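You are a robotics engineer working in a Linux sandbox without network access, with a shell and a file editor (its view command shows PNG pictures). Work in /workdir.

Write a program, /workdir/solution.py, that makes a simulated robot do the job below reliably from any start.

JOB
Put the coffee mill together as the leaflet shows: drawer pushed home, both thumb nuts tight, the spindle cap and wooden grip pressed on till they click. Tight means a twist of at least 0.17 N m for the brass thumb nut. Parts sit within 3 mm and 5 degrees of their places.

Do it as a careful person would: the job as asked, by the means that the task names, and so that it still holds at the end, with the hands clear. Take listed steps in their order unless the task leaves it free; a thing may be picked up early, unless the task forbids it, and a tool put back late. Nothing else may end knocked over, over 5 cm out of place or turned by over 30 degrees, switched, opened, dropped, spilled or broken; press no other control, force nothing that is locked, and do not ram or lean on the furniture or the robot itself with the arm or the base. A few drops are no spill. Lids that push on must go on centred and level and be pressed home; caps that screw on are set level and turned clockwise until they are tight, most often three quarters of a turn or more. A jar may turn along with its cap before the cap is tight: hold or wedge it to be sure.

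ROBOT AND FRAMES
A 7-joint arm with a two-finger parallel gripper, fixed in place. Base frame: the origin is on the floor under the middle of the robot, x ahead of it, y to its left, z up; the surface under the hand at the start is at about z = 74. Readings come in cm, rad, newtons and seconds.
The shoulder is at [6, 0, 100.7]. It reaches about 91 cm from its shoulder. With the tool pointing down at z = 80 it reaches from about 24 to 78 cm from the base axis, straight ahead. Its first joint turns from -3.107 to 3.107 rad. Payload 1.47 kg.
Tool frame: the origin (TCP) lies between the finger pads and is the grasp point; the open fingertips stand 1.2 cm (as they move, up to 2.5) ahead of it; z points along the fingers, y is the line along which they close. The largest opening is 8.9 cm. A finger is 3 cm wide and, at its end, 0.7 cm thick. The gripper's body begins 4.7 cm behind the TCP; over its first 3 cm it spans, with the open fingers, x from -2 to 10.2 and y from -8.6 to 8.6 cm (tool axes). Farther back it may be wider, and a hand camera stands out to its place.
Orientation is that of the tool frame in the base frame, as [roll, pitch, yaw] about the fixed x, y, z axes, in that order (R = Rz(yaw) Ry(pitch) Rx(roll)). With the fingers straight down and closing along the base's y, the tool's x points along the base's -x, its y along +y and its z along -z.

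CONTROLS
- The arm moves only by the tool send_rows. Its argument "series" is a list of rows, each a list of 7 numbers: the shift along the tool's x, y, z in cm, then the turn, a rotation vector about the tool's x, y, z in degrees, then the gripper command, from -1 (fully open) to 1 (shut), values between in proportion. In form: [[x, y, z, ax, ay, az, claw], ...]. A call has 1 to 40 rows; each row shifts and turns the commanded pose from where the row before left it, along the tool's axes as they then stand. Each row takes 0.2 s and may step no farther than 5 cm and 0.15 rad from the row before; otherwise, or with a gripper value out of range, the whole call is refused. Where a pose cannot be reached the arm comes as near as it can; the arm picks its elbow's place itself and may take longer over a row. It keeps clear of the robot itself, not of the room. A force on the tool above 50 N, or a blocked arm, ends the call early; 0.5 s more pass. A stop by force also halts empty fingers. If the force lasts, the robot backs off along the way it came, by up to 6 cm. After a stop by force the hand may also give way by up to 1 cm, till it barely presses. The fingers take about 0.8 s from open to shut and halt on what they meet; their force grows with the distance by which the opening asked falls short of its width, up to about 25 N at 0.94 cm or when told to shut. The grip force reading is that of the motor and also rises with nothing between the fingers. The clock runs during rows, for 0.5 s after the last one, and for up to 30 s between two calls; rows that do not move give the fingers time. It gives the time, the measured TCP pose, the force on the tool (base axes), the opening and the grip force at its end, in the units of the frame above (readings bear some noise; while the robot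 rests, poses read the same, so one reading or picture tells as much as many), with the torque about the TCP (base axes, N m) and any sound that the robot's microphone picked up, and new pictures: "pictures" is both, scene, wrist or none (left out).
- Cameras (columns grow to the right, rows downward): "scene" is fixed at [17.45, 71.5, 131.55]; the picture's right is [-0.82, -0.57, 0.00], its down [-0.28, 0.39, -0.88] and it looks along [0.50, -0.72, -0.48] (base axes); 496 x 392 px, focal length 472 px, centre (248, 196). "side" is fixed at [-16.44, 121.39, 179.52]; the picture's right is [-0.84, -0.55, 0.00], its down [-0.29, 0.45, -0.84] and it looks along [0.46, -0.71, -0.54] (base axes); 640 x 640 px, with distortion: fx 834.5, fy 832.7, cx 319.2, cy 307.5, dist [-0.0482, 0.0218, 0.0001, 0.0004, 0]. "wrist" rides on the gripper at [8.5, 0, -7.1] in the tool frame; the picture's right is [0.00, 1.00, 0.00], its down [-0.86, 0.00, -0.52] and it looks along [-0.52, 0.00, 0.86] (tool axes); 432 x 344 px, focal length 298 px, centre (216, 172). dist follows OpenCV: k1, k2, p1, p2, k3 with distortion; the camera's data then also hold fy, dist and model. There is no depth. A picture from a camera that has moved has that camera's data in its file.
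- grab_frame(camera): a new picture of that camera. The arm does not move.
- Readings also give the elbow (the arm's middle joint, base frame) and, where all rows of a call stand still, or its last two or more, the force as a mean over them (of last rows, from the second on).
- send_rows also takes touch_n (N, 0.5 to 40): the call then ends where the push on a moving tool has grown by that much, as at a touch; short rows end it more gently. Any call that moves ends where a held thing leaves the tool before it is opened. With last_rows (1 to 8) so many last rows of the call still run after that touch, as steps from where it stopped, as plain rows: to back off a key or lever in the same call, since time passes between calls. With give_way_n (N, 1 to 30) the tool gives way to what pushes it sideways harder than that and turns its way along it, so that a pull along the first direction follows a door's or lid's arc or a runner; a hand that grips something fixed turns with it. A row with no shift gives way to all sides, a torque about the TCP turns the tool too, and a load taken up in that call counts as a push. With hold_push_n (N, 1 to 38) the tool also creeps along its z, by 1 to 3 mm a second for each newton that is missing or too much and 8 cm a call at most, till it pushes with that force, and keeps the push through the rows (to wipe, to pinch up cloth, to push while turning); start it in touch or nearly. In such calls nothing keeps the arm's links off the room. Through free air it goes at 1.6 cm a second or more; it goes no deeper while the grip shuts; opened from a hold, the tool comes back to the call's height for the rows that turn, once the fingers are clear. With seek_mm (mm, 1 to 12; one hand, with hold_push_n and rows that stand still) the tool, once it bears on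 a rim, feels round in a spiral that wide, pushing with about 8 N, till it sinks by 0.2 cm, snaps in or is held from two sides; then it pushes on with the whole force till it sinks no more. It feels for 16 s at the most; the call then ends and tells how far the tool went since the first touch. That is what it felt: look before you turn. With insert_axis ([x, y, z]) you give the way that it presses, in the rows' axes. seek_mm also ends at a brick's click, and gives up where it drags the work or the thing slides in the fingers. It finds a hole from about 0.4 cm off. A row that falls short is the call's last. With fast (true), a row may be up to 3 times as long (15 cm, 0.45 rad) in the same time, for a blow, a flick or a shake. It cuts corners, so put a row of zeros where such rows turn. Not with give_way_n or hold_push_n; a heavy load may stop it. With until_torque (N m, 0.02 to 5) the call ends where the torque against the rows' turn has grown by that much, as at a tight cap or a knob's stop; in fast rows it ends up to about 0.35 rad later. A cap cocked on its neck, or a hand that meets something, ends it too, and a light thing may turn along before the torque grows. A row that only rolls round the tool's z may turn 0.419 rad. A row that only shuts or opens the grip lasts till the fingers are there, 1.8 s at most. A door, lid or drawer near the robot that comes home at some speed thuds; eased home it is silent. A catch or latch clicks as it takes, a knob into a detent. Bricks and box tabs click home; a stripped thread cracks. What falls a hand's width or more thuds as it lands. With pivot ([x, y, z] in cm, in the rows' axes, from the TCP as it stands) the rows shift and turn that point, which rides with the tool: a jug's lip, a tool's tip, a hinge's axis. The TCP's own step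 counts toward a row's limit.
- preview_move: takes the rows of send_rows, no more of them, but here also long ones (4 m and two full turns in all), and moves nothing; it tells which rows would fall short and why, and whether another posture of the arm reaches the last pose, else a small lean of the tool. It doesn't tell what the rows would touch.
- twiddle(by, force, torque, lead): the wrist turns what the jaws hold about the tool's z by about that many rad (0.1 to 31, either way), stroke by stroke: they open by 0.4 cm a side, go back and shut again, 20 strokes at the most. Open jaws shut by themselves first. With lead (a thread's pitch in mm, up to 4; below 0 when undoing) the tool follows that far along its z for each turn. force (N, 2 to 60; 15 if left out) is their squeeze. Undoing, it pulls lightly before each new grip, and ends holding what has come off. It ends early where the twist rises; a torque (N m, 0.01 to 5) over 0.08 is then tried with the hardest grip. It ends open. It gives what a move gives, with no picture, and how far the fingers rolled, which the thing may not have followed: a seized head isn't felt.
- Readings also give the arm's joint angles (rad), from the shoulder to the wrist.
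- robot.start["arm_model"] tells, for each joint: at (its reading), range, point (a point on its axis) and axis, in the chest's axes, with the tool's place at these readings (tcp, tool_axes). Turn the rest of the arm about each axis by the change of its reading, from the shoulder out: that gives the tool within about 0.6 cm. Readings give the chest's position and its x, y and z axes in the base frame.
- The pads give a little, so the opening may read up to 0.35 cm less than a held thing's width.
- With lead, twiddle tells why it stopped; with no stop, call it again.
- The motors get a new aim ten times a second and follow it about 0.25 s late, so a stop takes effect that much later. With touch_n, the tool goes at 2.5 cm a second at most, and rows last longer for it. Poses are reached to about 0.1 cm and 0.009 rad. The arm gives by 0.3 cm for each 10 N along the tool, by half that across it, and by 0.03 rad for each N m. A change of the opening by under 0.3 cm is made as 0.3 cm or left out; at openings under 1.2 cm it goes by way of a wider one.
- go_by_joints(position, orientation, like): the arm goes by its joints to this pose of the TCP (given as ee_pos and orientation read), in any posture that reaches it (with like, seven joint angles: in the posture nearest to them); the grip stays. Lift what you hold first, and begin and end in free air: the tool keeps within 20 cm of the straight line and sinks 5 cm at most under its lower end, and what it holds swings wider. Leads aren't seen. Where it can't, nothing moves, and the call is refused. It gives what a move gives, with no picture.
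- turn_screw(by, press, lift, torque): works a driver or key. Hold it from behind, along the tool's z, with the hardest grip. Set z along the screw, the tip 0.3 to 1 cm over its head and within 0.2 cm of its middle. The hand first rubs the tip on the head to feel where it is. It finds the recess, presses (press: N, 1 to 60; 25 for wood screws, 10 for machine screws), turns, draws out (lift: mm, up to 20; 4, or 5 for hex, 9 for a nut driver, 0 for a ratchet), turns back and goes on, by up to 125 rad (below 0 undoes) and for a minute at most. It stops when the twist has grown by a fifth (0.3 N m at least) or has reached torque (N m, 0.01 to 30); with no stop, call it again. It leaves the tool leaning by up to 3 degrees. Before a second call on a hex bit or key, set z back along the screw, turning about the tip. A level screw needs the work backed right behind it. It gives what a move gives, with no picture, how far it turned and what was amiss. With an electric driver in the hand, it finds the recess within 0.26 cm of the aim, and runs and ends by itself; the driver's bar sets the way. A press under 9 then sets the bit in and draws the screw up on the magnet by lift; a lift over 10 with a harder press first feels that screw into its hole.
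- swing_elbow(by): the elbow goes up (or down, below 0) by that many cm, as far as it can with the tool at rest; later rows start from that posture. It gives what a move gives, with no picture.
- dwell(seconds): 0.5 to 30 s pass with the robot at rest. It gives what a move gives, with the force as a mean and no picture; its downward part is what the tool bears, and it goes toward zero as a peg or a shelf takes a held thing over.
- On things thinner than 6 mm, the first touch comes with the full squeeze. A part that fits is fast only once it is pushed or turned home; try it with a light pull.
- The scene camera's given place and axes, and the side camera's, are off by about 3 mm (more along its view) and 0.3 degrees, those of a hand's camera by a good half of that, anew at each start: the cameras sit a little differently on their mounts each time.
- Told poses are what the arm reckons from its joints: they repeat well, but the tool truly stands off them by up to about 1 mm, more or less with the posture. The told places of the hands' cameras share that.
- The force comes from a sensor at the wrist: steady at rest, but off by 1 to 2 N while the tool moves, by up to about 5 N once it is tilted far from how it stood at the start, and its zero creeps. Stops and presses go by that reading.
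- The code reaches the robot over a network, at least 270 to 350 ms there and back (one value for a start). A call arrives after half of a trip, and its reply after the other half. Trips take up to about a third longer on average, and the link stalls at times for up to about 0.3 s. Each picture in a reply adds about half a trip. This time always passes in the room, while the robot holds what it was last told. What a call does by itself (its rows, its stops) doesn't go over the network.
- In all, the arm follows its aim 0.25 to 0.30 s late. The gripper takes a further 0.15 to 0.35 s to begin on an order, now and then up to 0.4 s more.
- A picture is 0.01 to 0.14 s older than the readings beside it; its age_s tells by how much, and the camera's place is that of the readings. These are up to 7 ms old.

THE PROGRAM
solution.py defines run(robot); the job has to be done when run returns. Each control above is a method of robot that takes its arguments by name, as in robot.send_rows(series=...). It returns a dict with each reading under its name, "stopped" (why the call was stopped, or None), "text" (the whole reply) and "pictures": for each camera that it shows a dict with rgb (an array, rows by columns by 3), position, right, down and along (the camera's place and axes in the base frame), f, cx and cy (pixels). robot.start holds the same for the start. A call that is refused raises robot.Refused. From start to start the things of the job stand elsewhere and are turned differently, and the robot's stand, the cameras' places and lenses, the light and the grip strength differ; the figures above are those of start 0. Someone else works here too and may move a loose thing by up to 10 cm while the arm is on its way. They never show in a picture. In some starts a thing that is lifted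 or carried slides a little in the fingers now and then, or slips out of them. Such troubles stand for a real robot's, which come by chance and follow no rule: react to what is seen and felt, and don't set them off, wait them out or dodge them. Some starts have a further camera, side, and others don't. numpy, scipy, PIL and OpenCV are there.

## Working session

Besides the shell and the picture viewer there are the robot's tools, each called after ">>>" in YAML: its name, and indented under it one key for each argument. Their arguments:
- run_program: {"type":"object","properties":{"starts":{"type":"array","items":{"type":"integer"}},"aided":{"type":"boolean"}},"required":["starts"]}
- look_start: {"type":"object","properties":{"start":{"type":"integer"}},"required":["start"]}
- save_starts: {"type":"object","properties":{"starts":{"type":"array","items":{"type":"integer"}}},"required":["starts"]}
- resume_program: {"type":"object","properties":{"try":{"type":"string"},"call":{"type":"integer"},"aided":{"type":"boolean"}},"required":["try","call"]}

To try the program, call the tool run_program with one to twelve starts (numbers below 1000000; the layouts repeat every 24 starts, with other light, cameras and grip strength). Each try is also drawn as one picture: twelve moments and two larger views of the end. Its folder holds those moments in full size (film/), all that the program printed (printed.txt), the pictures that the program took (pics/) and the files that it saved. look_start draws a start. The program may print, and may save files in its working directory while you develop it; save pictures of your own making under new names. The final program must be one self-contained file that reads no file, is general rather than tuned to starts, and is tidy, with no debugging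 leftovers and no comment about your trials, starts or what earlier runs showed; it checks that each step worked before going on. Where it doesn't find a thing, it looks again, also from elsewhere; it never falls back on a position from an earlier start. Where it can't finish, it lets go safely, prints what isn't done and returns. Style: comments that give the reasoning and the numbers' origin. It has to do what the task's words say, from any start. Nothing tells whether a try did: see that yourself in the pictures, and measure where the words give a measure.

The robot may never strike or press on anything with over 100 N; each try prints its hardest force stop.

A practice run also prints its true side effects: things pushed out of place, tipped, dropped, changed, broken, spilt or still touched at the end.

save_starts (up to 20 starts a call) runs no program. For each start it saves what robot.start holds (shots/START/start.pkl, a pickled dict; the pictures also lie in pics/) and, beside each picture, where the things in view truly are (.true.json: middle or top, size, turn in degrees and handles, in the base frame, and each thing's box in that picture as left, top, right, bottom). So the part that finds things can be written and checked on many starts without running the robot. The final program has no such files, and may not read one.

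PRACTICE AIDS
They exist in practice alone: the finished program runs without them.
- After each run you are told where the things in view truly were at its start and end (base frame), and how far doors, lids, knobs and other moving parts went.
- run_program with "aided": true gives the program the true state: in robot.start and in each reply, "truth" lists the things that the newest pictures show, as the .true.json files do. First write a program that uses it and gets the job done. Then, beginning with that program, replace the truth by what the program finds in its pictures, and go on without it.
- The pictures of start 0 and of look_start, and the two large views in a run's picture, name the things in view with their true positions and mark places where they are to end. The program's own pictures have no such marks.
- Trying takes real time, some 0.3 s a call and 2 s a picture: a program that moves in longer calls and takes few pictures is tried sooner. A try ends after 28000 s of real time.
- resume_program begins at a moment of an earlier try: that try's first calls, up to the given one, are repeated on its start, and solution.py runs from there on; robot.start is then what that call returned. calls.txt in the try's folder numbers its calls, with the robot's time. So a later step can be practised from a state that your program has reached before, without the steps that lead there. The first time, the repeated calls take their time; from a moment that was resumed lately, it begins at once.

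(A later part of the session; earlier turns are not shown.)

```bash
cd /workdir; cat src/h_scout.py; cat src/g_parts.py
```

```text
# ---------------------------------------------------------------- knowing where things are

class Scout:
    """Moves the hand among the things on the table, and keeps track of where they are."""

    def __init__(self, robot):
        self.robot, self.arm = robot, Arm(robot)
        self.lens = Lens(robot.start["pictures"]["wrist"], self.arm.pose)
        self.parts, self.boards, self.others = new_parts(), [], []
        self.mill = Thing(MILL)
        self.held = self.grasp = self.hold = None   # the part in the fingers, their grasp, its pose in the tool's frame
        self.gauged = True                          # whether the last picture bore that pose out

    def things(self, *but):
        return [thing for thing in (*self.boards, self.mill, *self.others, *self.parts)
                if thing.pose is not None and thing is not self.held and thing not in but]

    def planner(self, *but):
        return Planner(self.arm, self.things(*but))

    def look(self):
        return View(self.robot.grab_frame(camera="wrist")["pictures"]["wrist"], self.lens, self.arm.opening)

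    def feel(self):
        """Note where the held part now is, and make sure that it is still between the pads."""
        if self.held is None:
            return
        part = self.held
        part.pose = self.arm.pose @ self.hold
        if "left the tool" in self.arm.stopped:
            self.arm.grip(0)    # the fingers close in on it again if it only slid
        if self.arm.opening < 0.25:
            self.held = None
            part.lose()
            raise Trouble(f"the {part.name} slipped out of the fingers")

    def move(self, *goals, **options):
        """Glide, and go on after a stop that only came from a hitch in the grip.  True if nothing was met."""
        for _ in range(4):
            arrived = self.arm.glide(*goals, **options)
            hitch = "left the tool" in self.arm.stopped
            self.feel()
            if not hitch or len(goals) > 1:
                break
        return arrived

    def travel(self, goal):
        """Go to a pose by a way that is clear of all known things."""
        for _ in range(4):
            balls = hand_balls(round(self.arm.opening, 1))
            if self.held:
                balls = np.r_[balls, dots(carry(self.hold, self.held.shape.skin))]
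            route = self.planner().route(goal, balls)
            LOG("route", goal[:3, 3], route and len(route))  #D
            if route is None:
                raise Trouble("there is no clear way for the hand")
            if all(self.arm.jump(joints) for joints in route):
                return self.feel()
            why = self.arm.stopped
            self.feel()
            if "left the tool" not in why:
                break
        raise Trouble(f"the arm was stopped on its way: {why}")

    def aimed(self, attitudes, eyes):
        """Tool poses with these attitudes that bring the camera to these points."""
        tools = np.array(attitudes)
        tools[..., :3, 3] = eyes - tools[..., :3, :3] @ self.lens.mount[:3, 3]
        return tools

    def survey(self):
        """Pictures of the whole table from three arcs round the shoulder.  The camera stays 34 cm
        above it, where a picture spans 50 cm, and the fingertips 20 cm, above all that stands there."""
        start = raised(self.arm.pose, max(0, 110 - self.arm.pose[2, 3]) * Z)
        if self.mill.pose is None:
            self.arm.jump(self.arm.solve(start)[0][0])      # the elbow may start out low and to one side
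        views, sense = [], -1 if self.arm.pose[1, 3] > 0 else 1
        for radius, pitch, span, count in ((44, 22, 54, 5), (60, 28, 54, 8), (76, 45, 49, 8)):
            for bearing in sense * np.linspace(-span, span, count):
                eye = self.arm.shoulder * [1, 1, 0] + radius * turn(Z, bearing)[:3, 0] + 108 * Z
                self.travel(self.aimed(hand_down(bearing, pitch), eye))
                if self.arm.opening < WIDEST - 0.2:
                    self.arm.grip(WIDEST)
                views.append(self.look())
            sense = -sense
        return views

    def look_at(self, thing, count=2, distance=None, views=()):
        """Add to some pictures of a thing till there are so many, from directions well apart.
        At the usual distance the thing fills the picture's middle, just beyond the fingertips."""
        views, distance = list(views), distance or 15 + 0.7 * thing.shape.size
        points = carry(thing.pose, thing.shape.core[:16])
        attitudes = np.array([hand_down(yaw, pitch) for yaw in range(0, 360, 20) for pitch in (-12, 0, 15, 30, 45)] * 4)
        sights, farther = (attitudes @ self.lens.mount)[:, :3, 2], np.repeat([0, 3, 7, 13], len(attitudes) // 4)
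        eyes = thing.middle - (distance + farther[:, None]) * sights
        tools, planner = self.aimed(attitudes, eyes), self.planner()
        costs = 0.15 * planner.awkwardness(tools) + farther / 3
        free = np.isfinite(costs) & (clearance(posed(tools, hand_balls(WIDEST)), planner.things, limit=2.1) > 2)
        eyes, sights, tools, costs = eyes[free], sights[free], tools[free], costs[free]
        if not len(tools):
            raise Trouble("the camera can't get near enough")
        joints = self.arm.solve(tools)[0]
        costs += planner.stretching(tools[:, None])
        checked = np.zeros(len(tools), bool)
        while len(views) < count:
            effort = 0.6 * np.abs(joints - self.arm.joints).max(1)
            for view in views:
                effort += 8 * np.maximum(0, 1 - angle_between(sights, thing.middle - view.camera[:3, 3]) / 50)
            while not checked[best := np.argmin(costs + effort)]:
                checked[best] = True
                costs[best] += 6 * hidden(points, eyes[best], self.things(thing)).mean()
            if not np.isfinite(costs[best]):
                raise Trouble("the camera can't get near enough")
            self.travel(tools[best])
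            if self.arm.opening < WIDEST - 0.2:
                self.arm.grip(WIDEST)
            views.append(self.look())
        return views

    def take_stock(self):
        """Find all that is on the table, and learn the camera's errors on the way."""
        views = self.survey()
        learn_table_tint(self.lens, views)
        self.boards, self.mill = find_boards(views), find_mill(views)
        calibrate(self.lens, views, [*self.boards, self.mill], [self.mill])
        self.others = [find_leaflet(views, self.boards[1])]
        self.others += find_clutter(views, [self.mill, *self.others])
        find_parts(self.parts, views, self.things(), [board.middle for board in self.boards])
        close = self.look_at(self.mill, 5, 23)
        face_front(self.mill, close)
        calibrate(self.lens, views + close, [*self.boards, self.mill], self.things(*self.boards))
        face_front(self.mill, close)
        for part in self.parts:         # wood on the bare table, say, is hard to tell from afar
            if part.pose is None:
                self.inspect(part, self.search_table(part, views))
        LOG("lens", self.lens.error[:3, 3], np.degrees(rotation_vector(self.lens.error)), "missing", [p.name for p in self.parts if p.pose is None])  #D
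        SHOW("mill", close, [self.mill], self.things())  #D

    def place_mill(self, pose):
        """What is on the mill goes along with it."""
        for part in self.parts:
            if part.seat is not None:
                part.pose = pose @ inverse(self.mill.pose) @ part.pose
        self.mill.pose = pose

    def refit_mill(self, views, doubt=0.3, reaches=(4, 2.5, 2, 1.5), guess=None):
        mill = Thing(MILL, self.mill.pose if guess is None else guess)
        worth = fit(mill, views, self.things(self.mill) + [self.held] * bool(self.held),
                    (doubt, doubt, 0.001, 0.001, 0.001, 10 * doubt), reaches=reaches)
        LOG("mill", round(worth, 2), "moved", mill.pose[:2, 3] - self.mill.pose[:2, 3], round(heading(mill.pose[:3, 0]) - heading(self.mill.pose[:3, 0]), 1))  #D
        if worth > FAIR:
            self.place_mill(mill.pose)
        return worth > FAIR

    def search_mill(self, views, reach, swing):
        """Look for the mill within some distance and angle of where it was."""
        offsets = lattice(reach, 0.3)
        guesses = [best_shift(MILL, self.mill.pose @ turn(Z, yaw), views, offsets) for yaw in range(-swing, swing + 1, 2)]
        return self.refit_mill(views, 1.0, (8, 5, 3, 2), max(guesses, key=first)[1])

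    def check_mill(self):
        """Make sure of where the mill stands; it may have been pushed, or moved by someone."""
        if not self.refit_mill(self.look_at(self.mill, 2, 26), 1.0, (8, 5, 3, 2)):
            self.search_mill(self.look_at(self.mill, 3, 36), 12, 44)
            if not self.refit_mill(self.look_at(self.mill, 2, 26), 1.0, (8, 5, 3, 2)):
                raise Trouble("the mill is not where it was")

    def confirm(self, part, views):
        """Fit a loose part afresh in close pictures, and give the score.  From afar, a small one that lies may pass for upright."""
        others, guess = self.things(part), Thing(part.shape, part.pose)
        fit(guess, views, others, (1, 1, 0.5, 15, 15, 15), reaches=(8, 5, 3, 2, 1.5))
        found = [(belief(part, guess.pose, views, others), guess.pose)]
        if found[0][0] < (0.8 if part.shape.size < 2.5 else SURE):
            place = np.array([*part.middle[:2], carry(part.pose, part.shape.skin)[:, 2].min() + 0.9])
            found += [locate(part, views, others, [place], upright, 4) for upright in (True, False)]
        worth, part.pose = max(found, key=first)
        LOG("confirm", part.name, [round(f[0], 2) for f in found], part.middle, round(tilt_of(part.pose)))  #D
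        SHOW("confirm_" + part.name, views, [part], others)  #D
        return worth - 0.15 * sum(length(part.middle - phantom) < 1.5 for phantom in part.phantoms)

    def suspects(self, part, views, places):
        """The few poses at these places that the pictures speak for at all, the likeliest first."""
        others = self.things(part)
        LOG("search", part.name, part.last)  #D
        found = [max((locate(part, views, others, [place], upright, 3) for upright in (True, False)), key=first)
                 for place in places]
        LOG("suspects", part.name, [(round(w, 2), carry(p, part.shape.middle).round()) for w, p in sorted(found, key=first)[::-1][:4] if w])  #D
        return [pose for worth, pose in sorted(found, key=first)[::-1][:3] if worth > 0.3]

    def search_near(self, part):
        views = self.look_at(Thing(CAP, shift(*part.last[:2], TABLE + 1)), 4, 32)
        return self.suspects(part, views, seeds(part, views, self.things(), TABLE + 1.5, [part.last], 8))

    def search_on_mill(self, part):
        """A part may lie on the mill at any height, so the search starts from each spot where a small ball would rest."""
        spots = self.mill.pose[:3, 3] + lattice(9, 1.2 + 0.8 * part.shape.size)
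        columns = spots[:, None] + np.arange(17, 0, -0.4)[:, None] * Z
        gaps = clearance(dots(columns.reshape(-1, 3))[:, None], self.things(), limit=0.6).reshape(len(spots), -1)
        spots = columns[np.arange(len(spots)), np.argmax(gaps < 0.5, 1)] + 0.6 * Z
        return self.suspects(part, self.look_at(Thing(CAP, self.mill.pose @ shift(z=11)), 4, 22), spots)

    def search_table(self, part, views=None):
        views, homes = views or self.survey(), [thing.middle for thing in (*self.boards, self.mill)]
        return self.suspects(part, views, seeds(part, views, self.things(), TABLE + 1.5, homes, 16))

    def inspect(self, part, poses):
        """Look closely at poses till one is clearly the part's, and else take the best.
        Gives the pictures that show it there, or None."""
        best = FAIR, None, None
        for pose in poses:
            try:
                part.pose = pose
                worth = self.confirm(part, views := self.look_at(part))
                best = max(best, (worth, part.pose, views), key=first)
            except Trouble as trouble:
                print(f"No close look for the {part.name}:", trouble)
            part.pose = None
            if best[0] > CLEAR:
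                break
        part.pose = best[1]
        return best[2]

    def find(self, part):
        """Get close pictures of a loose part.  If it isn't where it was, look ever farther round for it."""
        if part.pose is not None:
            part.last = part.middle
            if views := self.inspect(part, [part.pose]):
                return views
        searches = [self.search_table, self.search_on_mill]
        if part.last is not None:
            searches = [self.search_near] + searches
            if length((part.last - self.mill.middle)[:2]) < 14:
                searches = searches[-1:] + searches[:-1]

        def leads():
            for search in searches:
                try:
                    yield from search(part)
                except Trouble as trouble:
                    print(f"A search for the {part.name} was given up:", trouble)

        if views := self.inspect(part, leads()):
            return views
        raise Trouble(f"the {part.name} is nowhere to be seen")


# ---------------------------------------------------------------- the parts and their seats

def both_ways(width, foot, top, across, cost=0.0):
    return [Pinch(width, foot, top, side * np.array(across), cost) for side in (1, -1)]


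def barrel(shape, width, foot, top):
    """A round part is pinched by its widest band or, if it lies in a tight spot, by its two ends."""
    middle, half = shape.middle, 0.4 * width * X
    return [Pinch(width, foot, top), Pinch(2 * middle[2], middle - half, middle + half, Z, 30)]


def new_parts():
    """The mill's parts.  Large and plain ones come first, since what is found is left out of later
    searches.  The widths are what the fingers read on them; a pinch far from the weight costs more."""
    rim = both_ways(0.66, (4.95, 0, 2.95), (5.38, 0, 4.2), (1.25, 0, -0.43)) + [Pinch(5.3, 0, 1.1, Y, 20)]
    bar = [pinch for x in (0, -2, 2, -3.6, 3.6) for pinch in both_ways(2.2, (x, 0, 0), (x, 0, 0.8), Y, 0.5 * abs(x))]
    bar += [pinch for x in (-2.6, 2.6) for pinch in both_ways(0.8, (x, -1.1, 0.4), (x, 1.1, 0.4), Z, 15)]
    hub = [Pinch(2.4, 0.05, 1.3, Y), Pinch(2.4, 0.05, 1.3, -Y, 3)]     # on the arm's side, the camera can't see the spindle
    hub += both_ways(1.14, (3.3, 0, 0.55), (3.3, 0, 1.2), Y, 4) + both_ways(0.64, (THROW, 0, 1.4), (THROW, 0, 3.1), X, 6)
    knob = [Pinch(1.41, (0, KNOB, 0.9), (0, KNOB, 2.05), turn(Z, yaw)[:3, 0]) for yaw in range(0, 360, 45)]
    knob += [pinch for x in (0, -0.9, 0.9) for pinch in both_ways(4.35, (x - 0.6, 3.37, 0.5), (x + 0.6, 3.37, 0.5), Y, 8)]
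    knob += [pinch for x in (-3, 3) for pinch in both_ways(0.72, (x, 1.4, 0.36), (x, 4, 0.36), Z, 15)]
    walls = [pinch for x in (0, -2.6, 2.6) for pinch in both_ways(0.99, (x, -0.5, 3.0), (x, -0.5, 4.8), Y, 0.4 * abs(x))]
    walls += [pinch for x in (-4.38, 4.38) for y in (2.0, 5.5, 9) for pinch in both_ways(0.48, (x, y, 2), (x, y, 4), X, 3)]
    walls += both_ways(0.48, (0, 11.06, 2), (0, 11.06, 4), Y, 3)
    pillar, nut = barrel(PILLAR, 1.6, 0, 4.7), barrel(NUT, 2.4, 0.4, 1.4)
    return [Part("hopper", HOPPER, BRASS, rim, lies=45),
            Part("bridge", BRIDGE, BLACK, bar, spins=2, flips=True),
            Part("crank", CRANK, BLACK, hub, spins=1),
            *(Part("lid", LID, WOOD, knob, spins=1) for _ in range(2)),
            Part("drawer", DRAWER, WOOD, walls, spins=1),
            Part("washer", WASHER, RED, barrel(WASHER, 2.8, 0, 0.4), flips=True),
            Part("wheel", WHEEL, STEEL, barrel(WHEEL, 4.0, 0, 0.8), flips=True),
            Part("burr", BURR, DULL_STEEL, barrel(BURR, 4.2, 0.05, 2.55), flips=True),
            Part("spindle", SPINDLE, DULL_STEEL, [Pinch(0.8, 4.8, 10.4)], lies=85),
            Part("collar", COLLAR, STEEL, barrel(COLLAR, 2.2, 0, 0.8), flips=True),
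            Part("spring", SPRING, STEEL, barrel(SPRING, 1.6, 0, 1.95), flips=True),
            *(Part("pillar", PILLAR, BRASS, pillar, flips=True) for _ in range(2)),
            Part("bush", BUSH, BRONZE, barrel(BUSH, 2.4, 0.8, 1.5) + [Pinch(1.3, 0, 0.8, Y, 15)], lies=55),
            *(Part("nut", NUT, PALE_BRASS, nut) for _ in range(2)),
            Part("cap", CAP, BRASS, barrel(CAP, 1.76, 0, 1.2)),
            Part("grip", GRIP, WOOD, barrel(GRIP, 2.76, 2.2, 3.4), lies=82)]


TIP, STUD_TOP = 19.3, 15.9      # heights in the mill of the spindle's and the studs' ends
DRAWER_OUT = 4.5                # the drawer is let go this far out; its weight is then over the mill's foot
TIGHT = 0.17                    # N m, from the task

# A height in the mill at which a part's foot has to find an opening, the thing
# that it must fit there, and how far to the back of its seat it should pass.
Gate = namedtuple("Gate", "height guide aside", defaults=[0.0])


class Step:
    """A step of the leaflet: a part, its seat in the mill's frame, and its gates.  A part that
    slides down by itself may be let go `drop` above its seat, and one that has to be
    screwed or pressed goes in freely only to `proud` above it."""

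    def __init__(self, name, seat, *gates, drop=0.0, proud=0.0):
        self.name, self.seat, self.drop, self.proud = name, seat, drop, proud
        self.gates = [Gate(*gate) for gate in gates]


ON_TIP, ON_STUD = (TIP, "spindle"), (STUD_TOP, "mill")
STEPS = [Step("drawer", shift(0, -6.5, 1.15)),
         Step("burr", shift(z=7.8), (9.3, "mill")),
         Step("spindle", shift(z=6.02), (10.4, "mill"), (7.6, "mill")),
         Step("spring", shift(z=10.4), ON_TIP, drop=0.5),
         Step("collar", shift(z=12.35), ON_TIP, drop=0.5),
         *(Step("pillar", shift(x, 0, 9.0), ON_STUD) for x in (-STUD, STUD)),
         Step("hopper", shift(z=9.35), (TIP, "mill"), (10.4, "burr")),
         Step("bridge", shift(z=13.7), ON_TIP, ON_STUD),
         Step("bush", shift(z=13.75), ON_TIP, (14.5, "bridge")),
         *(Step("nut", shift(x, 0, 14.5), ON_STUD, proud=0.8) for x in (-STUD, STUD)),
         *(Step("lid", shift(z=13.25) @ turn(Z, yaw), (15.2, "hopper", 0.25), (13.6, "hopper")) for yaw in (0, 180)),
         Step("wheel", shift(z=15.3), ON_TIP, drop=0.5),
         Step("washer", shift(z=16.1), ON_TIP, drop=0.5),
         Step("crank", shift(z=16.55), ON_TIP),
         Step("cap", shift(z=18.2), ON_TIP, drop=0.4, proud=0.1),
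         Step("grip", shift(THROW, 0, 17.85), (19.75, "crank"), proud=0.1)]
```

```bash
cd /workdir; cat dev/lg.sh; cat dev/wrap.py; bash dev/lg.sh 034_start145 cap zzz 160 | head -90
```

```text
#!/bin/bash
# lg.sh run from to : thinned log between two ===== markers
f=$(ls -d /workdir/runs/*$1 | tail -1)/log.txt
awk -v a="===== $2" -v b="===== $3" 'index($0,a){p=1} p&&index($0,b)&&!index($0,a){exit} p' $f | grep -v " route \|glide\| mill 0\.[5-9]" | cut -c1-${4:-190}


# ======== dev wrapper
import pickle, time, traceback, os, sys
np.set_printoptions(precision=2, suppress=True, linewidth=200, legacy="1.25")
_log = None; _state = dict(t=0, n=0, pic=0, truth=[], job=None)
_NAMES = {'mill': 'coffee mill', 'burr': 'ring burr', 'spindle': 'mill spindle', 'spring': 'coil spring', 'collar': 'spring collar', 'hopper': 'bean hopper', 'pillar': 'brass pillar', 'lid': 'hopper lid', 'bridge': 'iron bridge', 'bush': 'bearing bush', 'wheel': 'setting wheel', 'washer': 'fibre washer', 'crank': 'crank handle', 'drawer': 'mill drawer', 'nut': 'brass thumb nut', 'cap': 'spindle cap', 'grip': 'wooden grip'}
def LOG(*a):
    if _log: print(f"{_state['t']:6.1f} #{_state['n']}", *a, file=_log)
def _draw(view, things, others, held):
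    k = 2; im = cv2.resize((255 * (view.rgb[..., ::-1] / 255.) ** .7).astype(np.uint8), None, fx=k, fy=k, interpolation=cv2.INTER_CUBIC)
    for i, t in enumerate(things):
        if t.pose is None: continue
        n = view.outline(t, [x for x in others if x is not t], held and i == 0)
        pts, _, miss, _ = view.match(t, n, 2)
        for p, m in zip(view.project(pts)[0], miss): cv2.circle(im, tuple(np.int32(((p + .5) * k - .5) * 8)), 7, (0, 255, 0) if abs(m) < 1 else (0, 0, 255), -1, 16, 3)
    return im
def SHOW(name, views, things, others, held=False):
    if not _log: return
    os.makedirs('show', exist_ok=True)
    cv2.imwrite(f"show/{_state['n']:04d}_{name}.jpg", np.hstack([_draw(v, things, others, held) for v in views[:3]]), [cv2.IMWRITE_JPEG_QUALITY, 85])
    _save(f"show/{_state['n']:04d}_{name}.pkl", views=[v.number for v in views], things=[t.pose for t in things])
    for t in things:
        true = [x for x in _state['truth'] if x['name'] == _NAMES.get(getattr(t, 'name', name.split('_')[-1] if t.shape is not MILL else 'mill'))]
        if true and t.pose is not None and t.shape is not MILL:
            x = min(true, key=lambda x: length(x['centre'] - t.middle))
            LOG('      true', x['name'], x['centre'], 'tilt', x['tilt'], 'yaw', x['yaw'], 'mine-true', t.middle - x['centre'], 'tilt', round(tilt_of(t.pose), 1))
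def _save(path, **more):
    j = _state['job']
    pickle.dump(dict(n=_state['n'], error=j.lens.error, mount=j.lens.mount, tint=j.lens.table_tint, boards=[b.pose for b in j.boards], mill=j.mill.pose, others=[(None if o.shape is LEAFLET else o.shape.solids[0].loops[0], o.pose) for o in j.others],
        parts=[(p.pose, p.seat, p.last) for p in j.parts], held=j.held and j.parts.index(j.held), hold=j.hold, grasp=j.grasp and vars(j.grasp), claw=j.arm.claw, aim=j.arm.aim, model=_state['model'], **more), open(path, 'wb'))
def _load(j, d):
    j.lens.error, j.lens.mount, j.lens.table_tint = d['error'], d['mount'], d['tint']
    j.boards = [Thing(s, p) for s, p in zip((LEFT_BOARD, RIGHT_BOARD), d['boards'])]; j.mill.pose = d['mill']
    j.others = [Thing(LEAFLET if o is None else Shape(Solid(o, (0, 4))), p) for o, p in d['others']]
    for p, v in zip(j.parts, d['parts']): p.pose, p.seat, p.last = v
    j.held = None if d['held'] is None else j.parts[d['held']]; j.hold = d['hold']; j.grasp = d['grasp'] and Grasp(**d['grasp']); j.arm.claw, j.arm.aim = d['claw'], d['aim']
def CHECKPOINT(job, steps):
    LOG('=====', steps[0].name, 'cpu', round(time.process_time())); _save(f'step{len(STEPS) - len(steps):02d}.pkl', step=len(STEPS) - len(steps))
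class _Robot:
    def __init__(s, robot): s.r, s.start, s.Refused = robot, dict(robot.start), robot.Refused
    def __getattr__(s, name):
        def call(**k):
            _state['n'] += 1
            try: o = getattr(s.r, name)(**k)
            except s.Refused as e: _state['n'] -= 1; LOG('REFUSED', name, e); raise
            _state['t'] = o.get('t', _state['t'])
            if name == 'grab_frame': _state['truth'] = o.get('truth', [])
            odd = [l for l in o['text'].split('\n') if not l.startswith(('stopped', 't:', 'ee_', 'orient', 'contact', 'moment', 'opening', 'gripper_f', 'joint', 'elbow', 'chest', 'mean force', 'stops so far'))]
            if name != 'grab_frame' and (odd or o['stopped'] and 'as much as was asked' not in o['stopped']): LOG('   !', name, (o['stopped'] or '')[:90], odd, 'open', o['opening'])
            return o
        return call
_look = Scout.look
def _looking(self):
    v = _look(self); v.number = _state['n']; os.makedirs('views', exist_ok=True)
    pickle.dump(dict(png=cv2.imencode('.png', v.rgb)[1], told=v.told, f=v.focal, centre=v.centre, opening=v.opening, truth=_state['truth']), open(f'views/{v.number:04d}.pkl', 'wb')); return v
Scout.look = _looking
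_init = Scout.__init__
def _initing(self, robot): _state['job'] = self; _init(self, robot)
Scout.__init__ = _initing
_run = run
def run(robot):
    global _log
    _log = open('log.txt', 'w', buffering=1); robot = _Robot(robot)
    try:
        if 'arm_model' not in robot.start:
            d = pickle.load(open(open('/workdir/dev/resume.txt').read().strip(), 'rb')); robot.start.update(d['model']); _state['n'] = d['n']; _state['model'] = d['model']
            robot.start['pictures'] = dict(wrist=dict(position=[0, 0, 0], right=X, down=Y, along=Z))
            job = Job(robot); _load(job, d); steps = STEPS[d['step']:]
            try:
                while steps: CHECKPOINT(job, steps); job.do(steps[0]); steps.pop(0)
                job.aim_crank()
            except Trouble as t: print('Stopped', t)
            job.withdraw()
        else:
            _state['model'] = {k: robot.start[k] for k in ('arm_model', 'chest position', 'chest axes')}
            _run(robot)
    except Exception:
        LOG(traceback.format_exc()); print('CRASH', traceback.format_exc()[-600:])
    LOG('END cpu', round(time.process_time()))
2061.4 #1094 ===== cap cpu 130
2069.1 #1099 confirm cap [0.48, 0.46, 0.51] [ 60.77 -43.07  74.97] 90
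2069.1 #1099 plan cap 17.0 (3.0, 46, 45)
2078.8 #1103 take cap 0.55 0.27 True [-0.02 -0.03 -0.01]
2086.2 #1106 grip 1.79 1.76 [0.08 0.03 0.02]
2088.3 #1108 gauge cap [0.04, 0.21, 0.02, 0.35, 0.34] [ 0.07  0.12 -0.73] [-0.15 -9.18  0.12] 1.79
2096.6 #1112 gauge cap [0.62, 0.3, 0.29, 0.5, 0.48] [ 0.03 -0.02 -0.01] [-1.02 -0.    0.65] 1.79
2096.6 #1112 guide spindle [0.62 0.62] [-0.01  0.05 19.03] [-0.81 -0.62 -0.41]
2096.6 #1112       true mill spindle [56.0, -1.3, 86.7] tilt 1 yaw -78.0 mine-true [0.07 0.05 0.01] tilt 1.0
2103.5 #1115 gate 19.3 0 19.34 [0.6 0.9 0.7] [-0.07  0.03]
2107.7 #1117 caught? True 0.20259318071557775 [0.6 1.2 0.7]
2111.2 #1119 caught? False -0.5234557370139924 [ 0.1  0.1 -0.1]
2114.8 #1122 gauge cap [0.55, 0.54, 0.52, 0.53, 0.56] [-0.    0.    0.09] [ 0.61 11.08 -0.53] 1.76
2114.8 #1122 guide spindle [0.57 0.29] [-0.03 -0.03 19.03] [-0.48 -0.78 -0.42]
2114.8 #1122       true mill spindle [56.0, -1.3, 86.7] tilt 2 yaw -82.0 mine-true [0.03 0.03 0.01] tilt 0.9
2130.4 #1128 gate 19.3 1 19.3 [1.9 2.  1. ] [-0.12 -0.07]
2134.0 #1130 caught? True 0.07038061102209844 [0.6 0.8 0.7]
2137.3 #1132 caught? False -0.5920264972095254 [-0.1 -0.2  0.2]
2145.1 #1136 gate 19.3 1 18.68 [0.2 0.6 2.5] [-0.15  0.15]
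2148.9 #1138 caught? True -0.05091497541036554 [0.8 0.8 1.1]
2152.2 #1140 caught? False -0.6742863886290779 [0.4 0.1 2. ]
2162.7 #1146 gate 19.3 1 18.83 [1.8 4.  2.3] [-0.13 -0.13]
2166.4 #1148 caught? True -0.1596397839993512 [0.7 1.2 0.1]
2169.8 #1150 caught? False -0.6559111044989667 [-0.6  0.5  2.6]
2177.3 #1154 gate 19.3 1 18.64 [-0.1  0.8  2.6] [-0.21 -0.05]
2181.1 #1156 caught? True 0.015458855192129797 [0.2 1.2 2.7]
2184.4 #1158 caught? False -0.6160206786299149 [-0.5  0.1  1.3]
2200.8 #1166 gate 19.3 1 19.41 [1.6 1.8 0.4] [ 0.03 -0.08]
2208.0 #1170 gate 19.3 1 18.74 [0.9 1.5 1.8] [-0.15 -0.13]
2211.6 #1172 caught? True -0.0020964045307218368 [0.4 0.9 0.9]
2215.0 #1174 caught? False -0.6161565349871277 [-0.3  0.2  1.8]
2225.7 #1180 gate 19.3 1 18.78 [0.7 3.  2.9] [0.01 0.15]
2229.6 #1182 caught? True -0.14714174522470252 [0.4 0.7 0.9]
2232.8 #1184 caught? False -0.5038647783670647 [ 0.  -1.4  3.3]
2236.8 #1187 gauge cap [0.47, 0.46, 0.36, 0.28, 0.35] [-0.02  0.01  0.1 ] [ 0.95 -1.31 -1.01] 1.76
2236.8 #1187 guide spindle [0.73 0.25] [ 0.3  -0.16 19.03] [ 0.09  0.75 -0.41]
2236.8 #1187       true mill spindle [56.0, -1.4, 86.7] tilt 2 yaw -83.0 mine-true [-0.02  0.03  0.01] tilt 0.8
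2244.8 #1190 gate 19.3 1 18.83 [0.9 0.6 0.8] [-0.17  0.4 ]
2248.6 #1192 caught? True 0.09993321481019829 [0.7 0.5 0.3]
2251.8 #1194 caught? False -0.5530852678211314 [ 0.1  0.  -0.3]
2266.4 #1201 gate 19.3 1 19.55 [0.5 1.  0.4] [-0.26 -0.03]
2274.5 #1205 gate 19.3 1 18.8 [0.6 0.2 1.2] [-0.29  0.28]
2280.1 #1208 caught? True 0.07019943444968949 [0.8 0.8 0.8]
2283.3 #1210 caught? False -0.521819107723262 [ 0.  -0.2 -0.2]
2302.6 #1220 gate 19.3 1 19.52 [0.2 0.9 0.3] [-0.26 -0.01]
2318.5 #1227 gate 19.3 1 18.85 [0.4 0.7 0.8] [-0.45 -0.15]
2322.4 #1229 caught? True 0.01741770635504836 [ 0.2  1.1 -0.1]
2325.7 #1231 caught? False -0.5400159590818479 [ 0.   0.  -0.1]
2345.6 #1241 gate 19.3 1 19.87 [1.2 0.9 0.6] [0.13 0.17]
2355.0 #1246 gate 19.3 1 18.88 [1.9 1.9 0.7] [-0.35 -0.01]
2359.0 #1248 caught? True 0.009978638994848604 [0.9 1.  0.3]
2362.2 #1250 caught? False -0.5191223288588815 [ 0.4  0.1 -0.2]
2366.2 #1253 gauge cap [0.44, 0.32, 0.3, 0.31, 0.33] [-0.01  0.    0.01] [ 0.26 -0.11 -0.25] 1.76
2366.2 #1253 guide spindle [0.67 0.31] [ 0.26 -0.16 19.03] [ 0.12  0.67 -0.41]
2366.2 #1253       true mill spindle [56.0, -1.4, 86.7] tilt 2 yaw -84.0 mine-true [-0.01 -0.    0.01] tilt 0.7
2379.1 #1258 gate 19.3 1 19.99 [0.6 0.3 0.6] [ 0.16 -0.06]
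2380.4 #1259 TROUBLE the cap does not go into its place
2380.4 #1259 put_down cap [40.   2.  74.9] 90 0 17.9
2387.6 #1263 gauge cap [0.5, 0.07, 0.39, 0.4, 0.39] [-0.02 -0.01 -0.14] [-0.56  0.76  0.5 ] 1.76
2413.4 #1278 mill 0.47 moved [-0.09 -0.05] -0.1
2424.9 #1286 confirm cap [0.32, 0.4, 0.59] [40.39  1.4  74.91] 86
2424.9 #1286 plan cap 18.5 (3.0, 42, 45)
2433.8 #1290 take cap 0.6 0.26 True [ 0.01 -0.01  0.01]
2441.4 #1293 grip 1.79 1.76 [-0.04 -0.05  0.06]
2443.6 #1295 gauge cap [0.58, 0.33, 0.33, 0.33, 0.47] [ 0.07 -0.09  0.01] [-0.08  1.49  0.  ] 1.79
2452.0 #1300 gauge cap [0.56, 0.52, 0.4, 0.53, 0.55] [-0.    0.    0.01] [ 0.24  1.2  -0.26] 1.79
2452.0 #1300 guide spindle [0.68 0.19] [ 0.32 -0.19 19.03] [ 0.13  0.95 -0.41]
2452.0 #1300       true mill spindle [56.0, -1.4, 86.7] tilt 2 yaw -84.0 mine-true [-0.01  0.03  0.01] tilt 1.0
2458.0 #1302 gate 19.3 0 18.61 [ 0.  -0.1  0.2] [0.02 0.01]
2462.3 #1304 caught? True 0.14816175137993193 [-0.1  1.   0.2]
2465.5 #1306 caught? False -0.3910434411299064 [-0.3 -3.   0.4]
2469.5 #1309 gauge cap [0.57, 0.41, 0.44, 0.43, 0.45] [-0.    0.    0.02] [ 0.42  0.22 -0.44] 1.79
2469.5 #1309 guide spindle [0.72 0.17] [ 0.33 -0.09 19.03] [-0.29  1.02 -0.42]
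2469.5 #1309       true mill spindle [56.1, -1.4, 86.7] tilt 1 yaw -84.0 mine-true [-0.08  0.02  0.01] tilt 1.1
2475.5 #1311 gate 19.3 1 18.65 [0.2 0.  0.3] [0.   0.05]
2479.6 #1313 caught? True 0.12340176340003248 [-0.1  1.   0. ]
2482.8 #1315 caught? False -0.36723315926461564 [ 0.  -2.7  0.3]
2490.4 #1319 gate 19.3 1 18.63 [ 0.1 -0.1  0. ] [0.01 0.07]
2494.3 #1321 caught? True 0.09173368109128628 [-0.5  0.7  0.6]
2497.5 #1323 caught? False -0.33733470977937646 [-0.6 -2.6  0.4]
2505.4 #1327 gate 19.3 1 18.61 [0.5 0.1 0.5] [ 0.   -0.08]
2509.3 #1329 caught? True 0.14374911167815765 [0.3 1.2 0.2]
2512.6 #1331 caught? False -0.3579479603301311 [ 0.4 -2.6  0.7]
2529.3 #1339 gate 19.3 1 19.39 [0.  0.  1.1] [-0.09  0.09]
2531.5 #1340 caught? False 0.5611327268284171 [0.2 0.1 0.1]
2538.8 #1344 gate 19.3 1 18.67 [-0.2  0.1  0.1] [ 0.1  -0.05]
2542.7 #1346 caught? True 0.0050762642622496626 [0.1 1.3 0.1]
2545.8 #1348 caught? False -0.49564156415477084 [ 0.8 -1.5  0.1]
2553.4 #1352 gate 19.3 1 18.59 [ 0.  -0.1  0.1] [-0.13 -0.06]
2557.3 #1354 caught? False 0.2928587914111397 [ 0.3  4.5 -0.1]
```

```bash
cd /workdir; for s in 144 145 146 150 153 154 156 157 158 161 162 163; do echo "--- $s"; bash dev/lg.sh 034_start$s nut lid 110 | grep "gate\|caught\|lowered\|TROUB"; done | head -150
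```

```text
--- 144
 933.0 #487 gate 15.9 0 15.1 [-2.3  2.4 -2.3] [ 0.   -0.03]
 942.5 #492 caught? True 0.011657505667283451 [-0.7  1.  -0.4]
 947.7 #495 caught? True -0.06819846935266424 [-0.8 -0.6 -0.1]
 951.9 #498 lowered 15.11 15.3 [-1.2  0.4  2.2]
1126.8 #578 gate 15.9 0 15.24 [-0.2  0.6 -1.1] [-0.   -0.01]
1130.8 #580 caught? True 0.01774872093426388 [-0.1  2.3 -1.7]
1135.5 #583 caught? True -0.031739596311017734 [-0.5 -0.2 -1. ]
1136.6 #584 lowered 15.17 15.3 [-0.7  0.  -0.6]
--- 145
1254.9 #684 gate 15.9 0 15.32 [2.6 2.1 0.6] [ 0.01 -0.02]
1264.1 #689 caught? True 0.0037926965933352446 [ 0.7  1.3 -0.4]
1269.0 #692 caught? True -0.05512459449841745 [ 0.2 -0.3 -0.8]
1271.6 #694 lowered 15.11 15.3 [-0.7  1.   1.9]
1451.1 #774 gate 15.9 0 15.27 [ 2.4  1.7 -0.8] [0.02 0.05]
1455.0 #776 caught? True -0.031989988273471215 [ 0.3  1.7 -0.8]
1459.7 #779 caught? True -0.041984330339714715 [ 0.8 -0.1 -0.2]
1464.1 #782 lowered 15.22 15.3 [1.8 2.  3.1]
--- 146
1580.2 #826 gate 15.9 0 15.74 [1.2 1.1 0.2] [-0.04 -0.03]
1582.2 #827 caught? False 0.5998396852259472 [ 1.5 -0.1  2.1]
1600.8 #836 gate 15.9 1 15.8 [1.5 2.  1.4] [-0.05 -0.03]
1604.4 #838 caught? True 0.06992111039822398 [1.  1.1 0.3]
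1609.1 #841 caught? False -0.5900554251495205 [ 0.7  0.1 -0.1]
1625.6 #849 gate 15.9 1 15.71 [0.5 1.  0.1] [-0.09  0.11]
1629.2 #851 caught? True 0.17984900343502178 [-0.2 -0.2  2.9]
1634.5 #854 caught? True -0.14055596945241172 [ 0.6 -0.5 -0.3]
1644.7 #859 lowered 15.06 15.3 [-2.   1.9  3.5]
1817.4 #940 gate 15.9 0 15.7 [ 1.   1.5 -0.2] [-0.08 -0.03]
1821.1 #942 caught? True 0.11007636444175946 [0.8 1.1 0. ]
1825.8 #945 caught? True -0.1199291231192163 [ 0.5 -0.2 -0.5]
1830.9 #948 lowered 15.08 15.3 [ 0.4  1.1 -0.3]
--- 150
1504.2 #767 gate 15.9 0 15.09 [ 3.9  1.5 -1.8] [-0.02  0.03]
1511.1 #771 caught? True 0.018408408414926525 [ 0.3  1.4 -0.5]
1516.1 #774 caught? True -0.06677494132099765 [ 0.6 -0.1 -0.7]
1517.2 #775 lowered 15.18 15.3 [ 1.4  0.9 -0.5]
1683.3 #855 gate 15.9 0 15.25 [ 3.2  1.4 -0.1] [0.01 0.04]
1687.2 #857 caught? True -0.055116240654516445 [ 2.4  1.1 -1.6]
1692.4 #860 caught? True -0.057655649403354936 [ 1.5  0.5 -0.9]
1695.1 #862 lowered 15.09 15.3 [2.4 2.1 1.3]
--- 153
 883.9 #494 gate 15.9 0 15.16 [ 0.3 -1.5 -0.3] [-0.07 -0.03]
 887.9 #496 caught? True 0.0282666912650774 [ 0.1 -0.5 -0.1]
 892.7 #499 caught? True -0.07363817557181052 [ 0.  -2.4 -0.1]
 896.5 #502 lowered 15.06 15.3 [-1. -2.  2.]
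1064.4 #582 gate 15.9 0 15.18 [ 0.  -1.4 -0.1] [0.   0.03]
1068.3 #584 caught? True -0.023904012019515117 [ 0.1 -0.3  0.2]
1073.5 #587 caught? True -0.11429501865371762 [-0.1 -2.7  0.1]
1077.6 #590 lowered 15.07 15.3 [ 0.4 -1.7  0.4]
--- 154
 989.9 #531 gate 15.9 0 15.17 [ 0.2 -0.2 -0.3] [-0.02  0.02]
 993.8 #533 caught? True 0.039029548133030986 [0.4 0.8 0. ]
 998.7 #536 caught? True -0.051186310731380594 [ 0.5 -1.1  0.1]
1001.3 #538 lowered 15.06 15.3 [-0.2 -0.5  2.3]
1171.3 #618 gate 15.9 0 15.25 [ 0.2 -0.3 -0.2] [-0.01  0.01]
1175.2 #620 caught? True 0.06538376001521136 [ 0.   0.9 -0.1]
1180.1 #623 caught? True -0.0345336222199554 [ 0.6 -1.  -0.4]
1184.0 #626 lowered 15.07 15.3 [ 1.5 -2.1  1.7]
--- 156
1073.8 #555 gate 15.9 0 15.22 [-0.3  0.1 -0.5] [-0.01  0.  ]
1081.2 #559 caught? True -0.006673098508694282 [-1.   0.5 -0.8]
1086.3 #562 caught? True -0.09576890489923055 [-0.8 -1.1 -0.6]
1087.5 #563 lowered 15.17 15.3 [-1.  -0.2 -0.6]
1262.3 #644 gate 15.9 0 15.11 [-0.2 -1.  -3.6] [-0.    0.02]
1266.4 #646 caught? True 0.010213146078419787 [-1.   0.  -0.8]
1270.9 #649 caught? True -0.03038689376206288 [-0.8 -1.5 -1. ]
1273.5 #651 lowered 15.1 15.3 [-1.3 -0.7  1.4]
--- 157
 956.4 #527 gate 15.9 0 15.13 [-0.7  0.2 -0.7] [ 0.02 -0.  ]
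 965.3 #532 caught? True 0.09466650593516777 [-0.6  1.5 -0.8]
 970.1 #535 caught? True 0.014437413853646086 [-0.5 -0.5 -0.4]
 971.2 #536 lowered 15.18 15.3 [-0.6  0.4 -0.7]
1145.6 #617 gate 15.9 0 15.12 [-1.  -2.2 -2.7] [ 0.06 -0.06]
1149.3 #619 caught? True 0.06340805457731555 [-1.   0.7 -0.6]
1157.6 #624 caught? True 0.06282796396929073 [-0.8 -0.5 -0.3]
1158.7 #625 lowered 15.16 15.3 [-2.9 -0.8 -0.8]
--- 158
1116.8 #611 gate 15.9 0 15.22 [ 0.3 -0.5 -0.8] [ 0.04 -0.02]
1126.5 #616 caught? True 0.11752855681280674 [ 0.4  1.2 -0.8]
1131.4 #619 caught? True 0.03775656614644167 [ 0.  -0.9 -0.7]
1132.5 #620 lowered 15.2 15.3 [-0.9 -2.  -1.1]
1298.9 #700 gate 15.9 0 15.29 [ 0.5 -0.1 -0.9] [ 0.1  -0.07]
1302.7 #702 caught? True 0.11815309528867654 [ 0.8  0.9 -0.7]
1307.6 #705 caught? True -0.011479066922573776 [ 0.6 -1.  -0.7]
1308.7 #706 lowered 15.19 15.3 [ 0.6 -0.5 -0.8]
--- 161
 935.9 #530 gate 15.9 0 15.08 [-0.1 -0.8 -0.5] [0.   0.01]
 939.8 #532 caught? True 0.039846153984601784 [-0.3  0.  -0.3]
 944.4 #535 caught? True -0.03059454129646873 [ 0.1 -2.3 -0.2]
 945.5 #536 lowered 15.11 15.3 [-0.1 -1.9 -0.2]
1117.0 #616 gate 15.9 0 15.27 [-0.4 -0.7  0.2] [ 0.01 -0.04]
1126.5 #621 caught? True 0.06945016509118628 [-0.3  0.3 -0.6]
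1130.8 #624 caught? True 0.01887612271281345 [-0.3 -2.  -0.4]
1133.4 #626 lowered 15.07 15.3 [ 1.3 -2.4  1.2]
--- 162
 882.3 #486 gate 15.9 0 15.13 [-0.7  0.3 -0.1] [-0.03 -0.09]
 886.0 #488 caught? True 0.0 [0.2 0.6 0.3]
 890.7 #491 caught? True -0.010306752919941802 [ 0.1 -0.9  0.1]
 891.8 #492 lowered 15.12 15.3 [ 0.2 -0.2  0.2]
1054.7 #572 gate 15.9 0 15.22 [-0.1  0.2  0.3] [-0.03 -0.01]
1058.2 #574 caught? True 0.0025707773222649805 [-0.2  0.8  0.7]
1063.1 #577 caught? True -0.057045397944839434 [ 0.2 -0.7 -2.3]
1065.7 #579 lowered 15.2 15.3 [-2.1  0.8  1.8]
--- 163
 814.1 #440 gate 15.9 0 15.37 [2.3 1.8 1. ] [-0.01 -0.  ]
 817.8 #442 caught? True 0.017627964145306284 [0.3 0.5 0.3]
 822.9 #445 caught? True -0.03154037899173264 [ 0.7 -0.2  0.1]
 825.4 #447 lowered 15.06 15.3 [0.3 0.3 0.9]
 989.2 #527 gate 15.9 0 15.27 [ 0.2 -0.2  0. ] [-0.01  0.05]
 992.7 #529 caught? True 0.06947724932746589 [0.2 0.7 0.1]
 999.5 #533 caught? True -0.06041679457102466 [-0.2 -0.4 -0.2]
1000.6 #534 lowered 15.18 15.3 [ 0.1 -0.5 -0.5]
```

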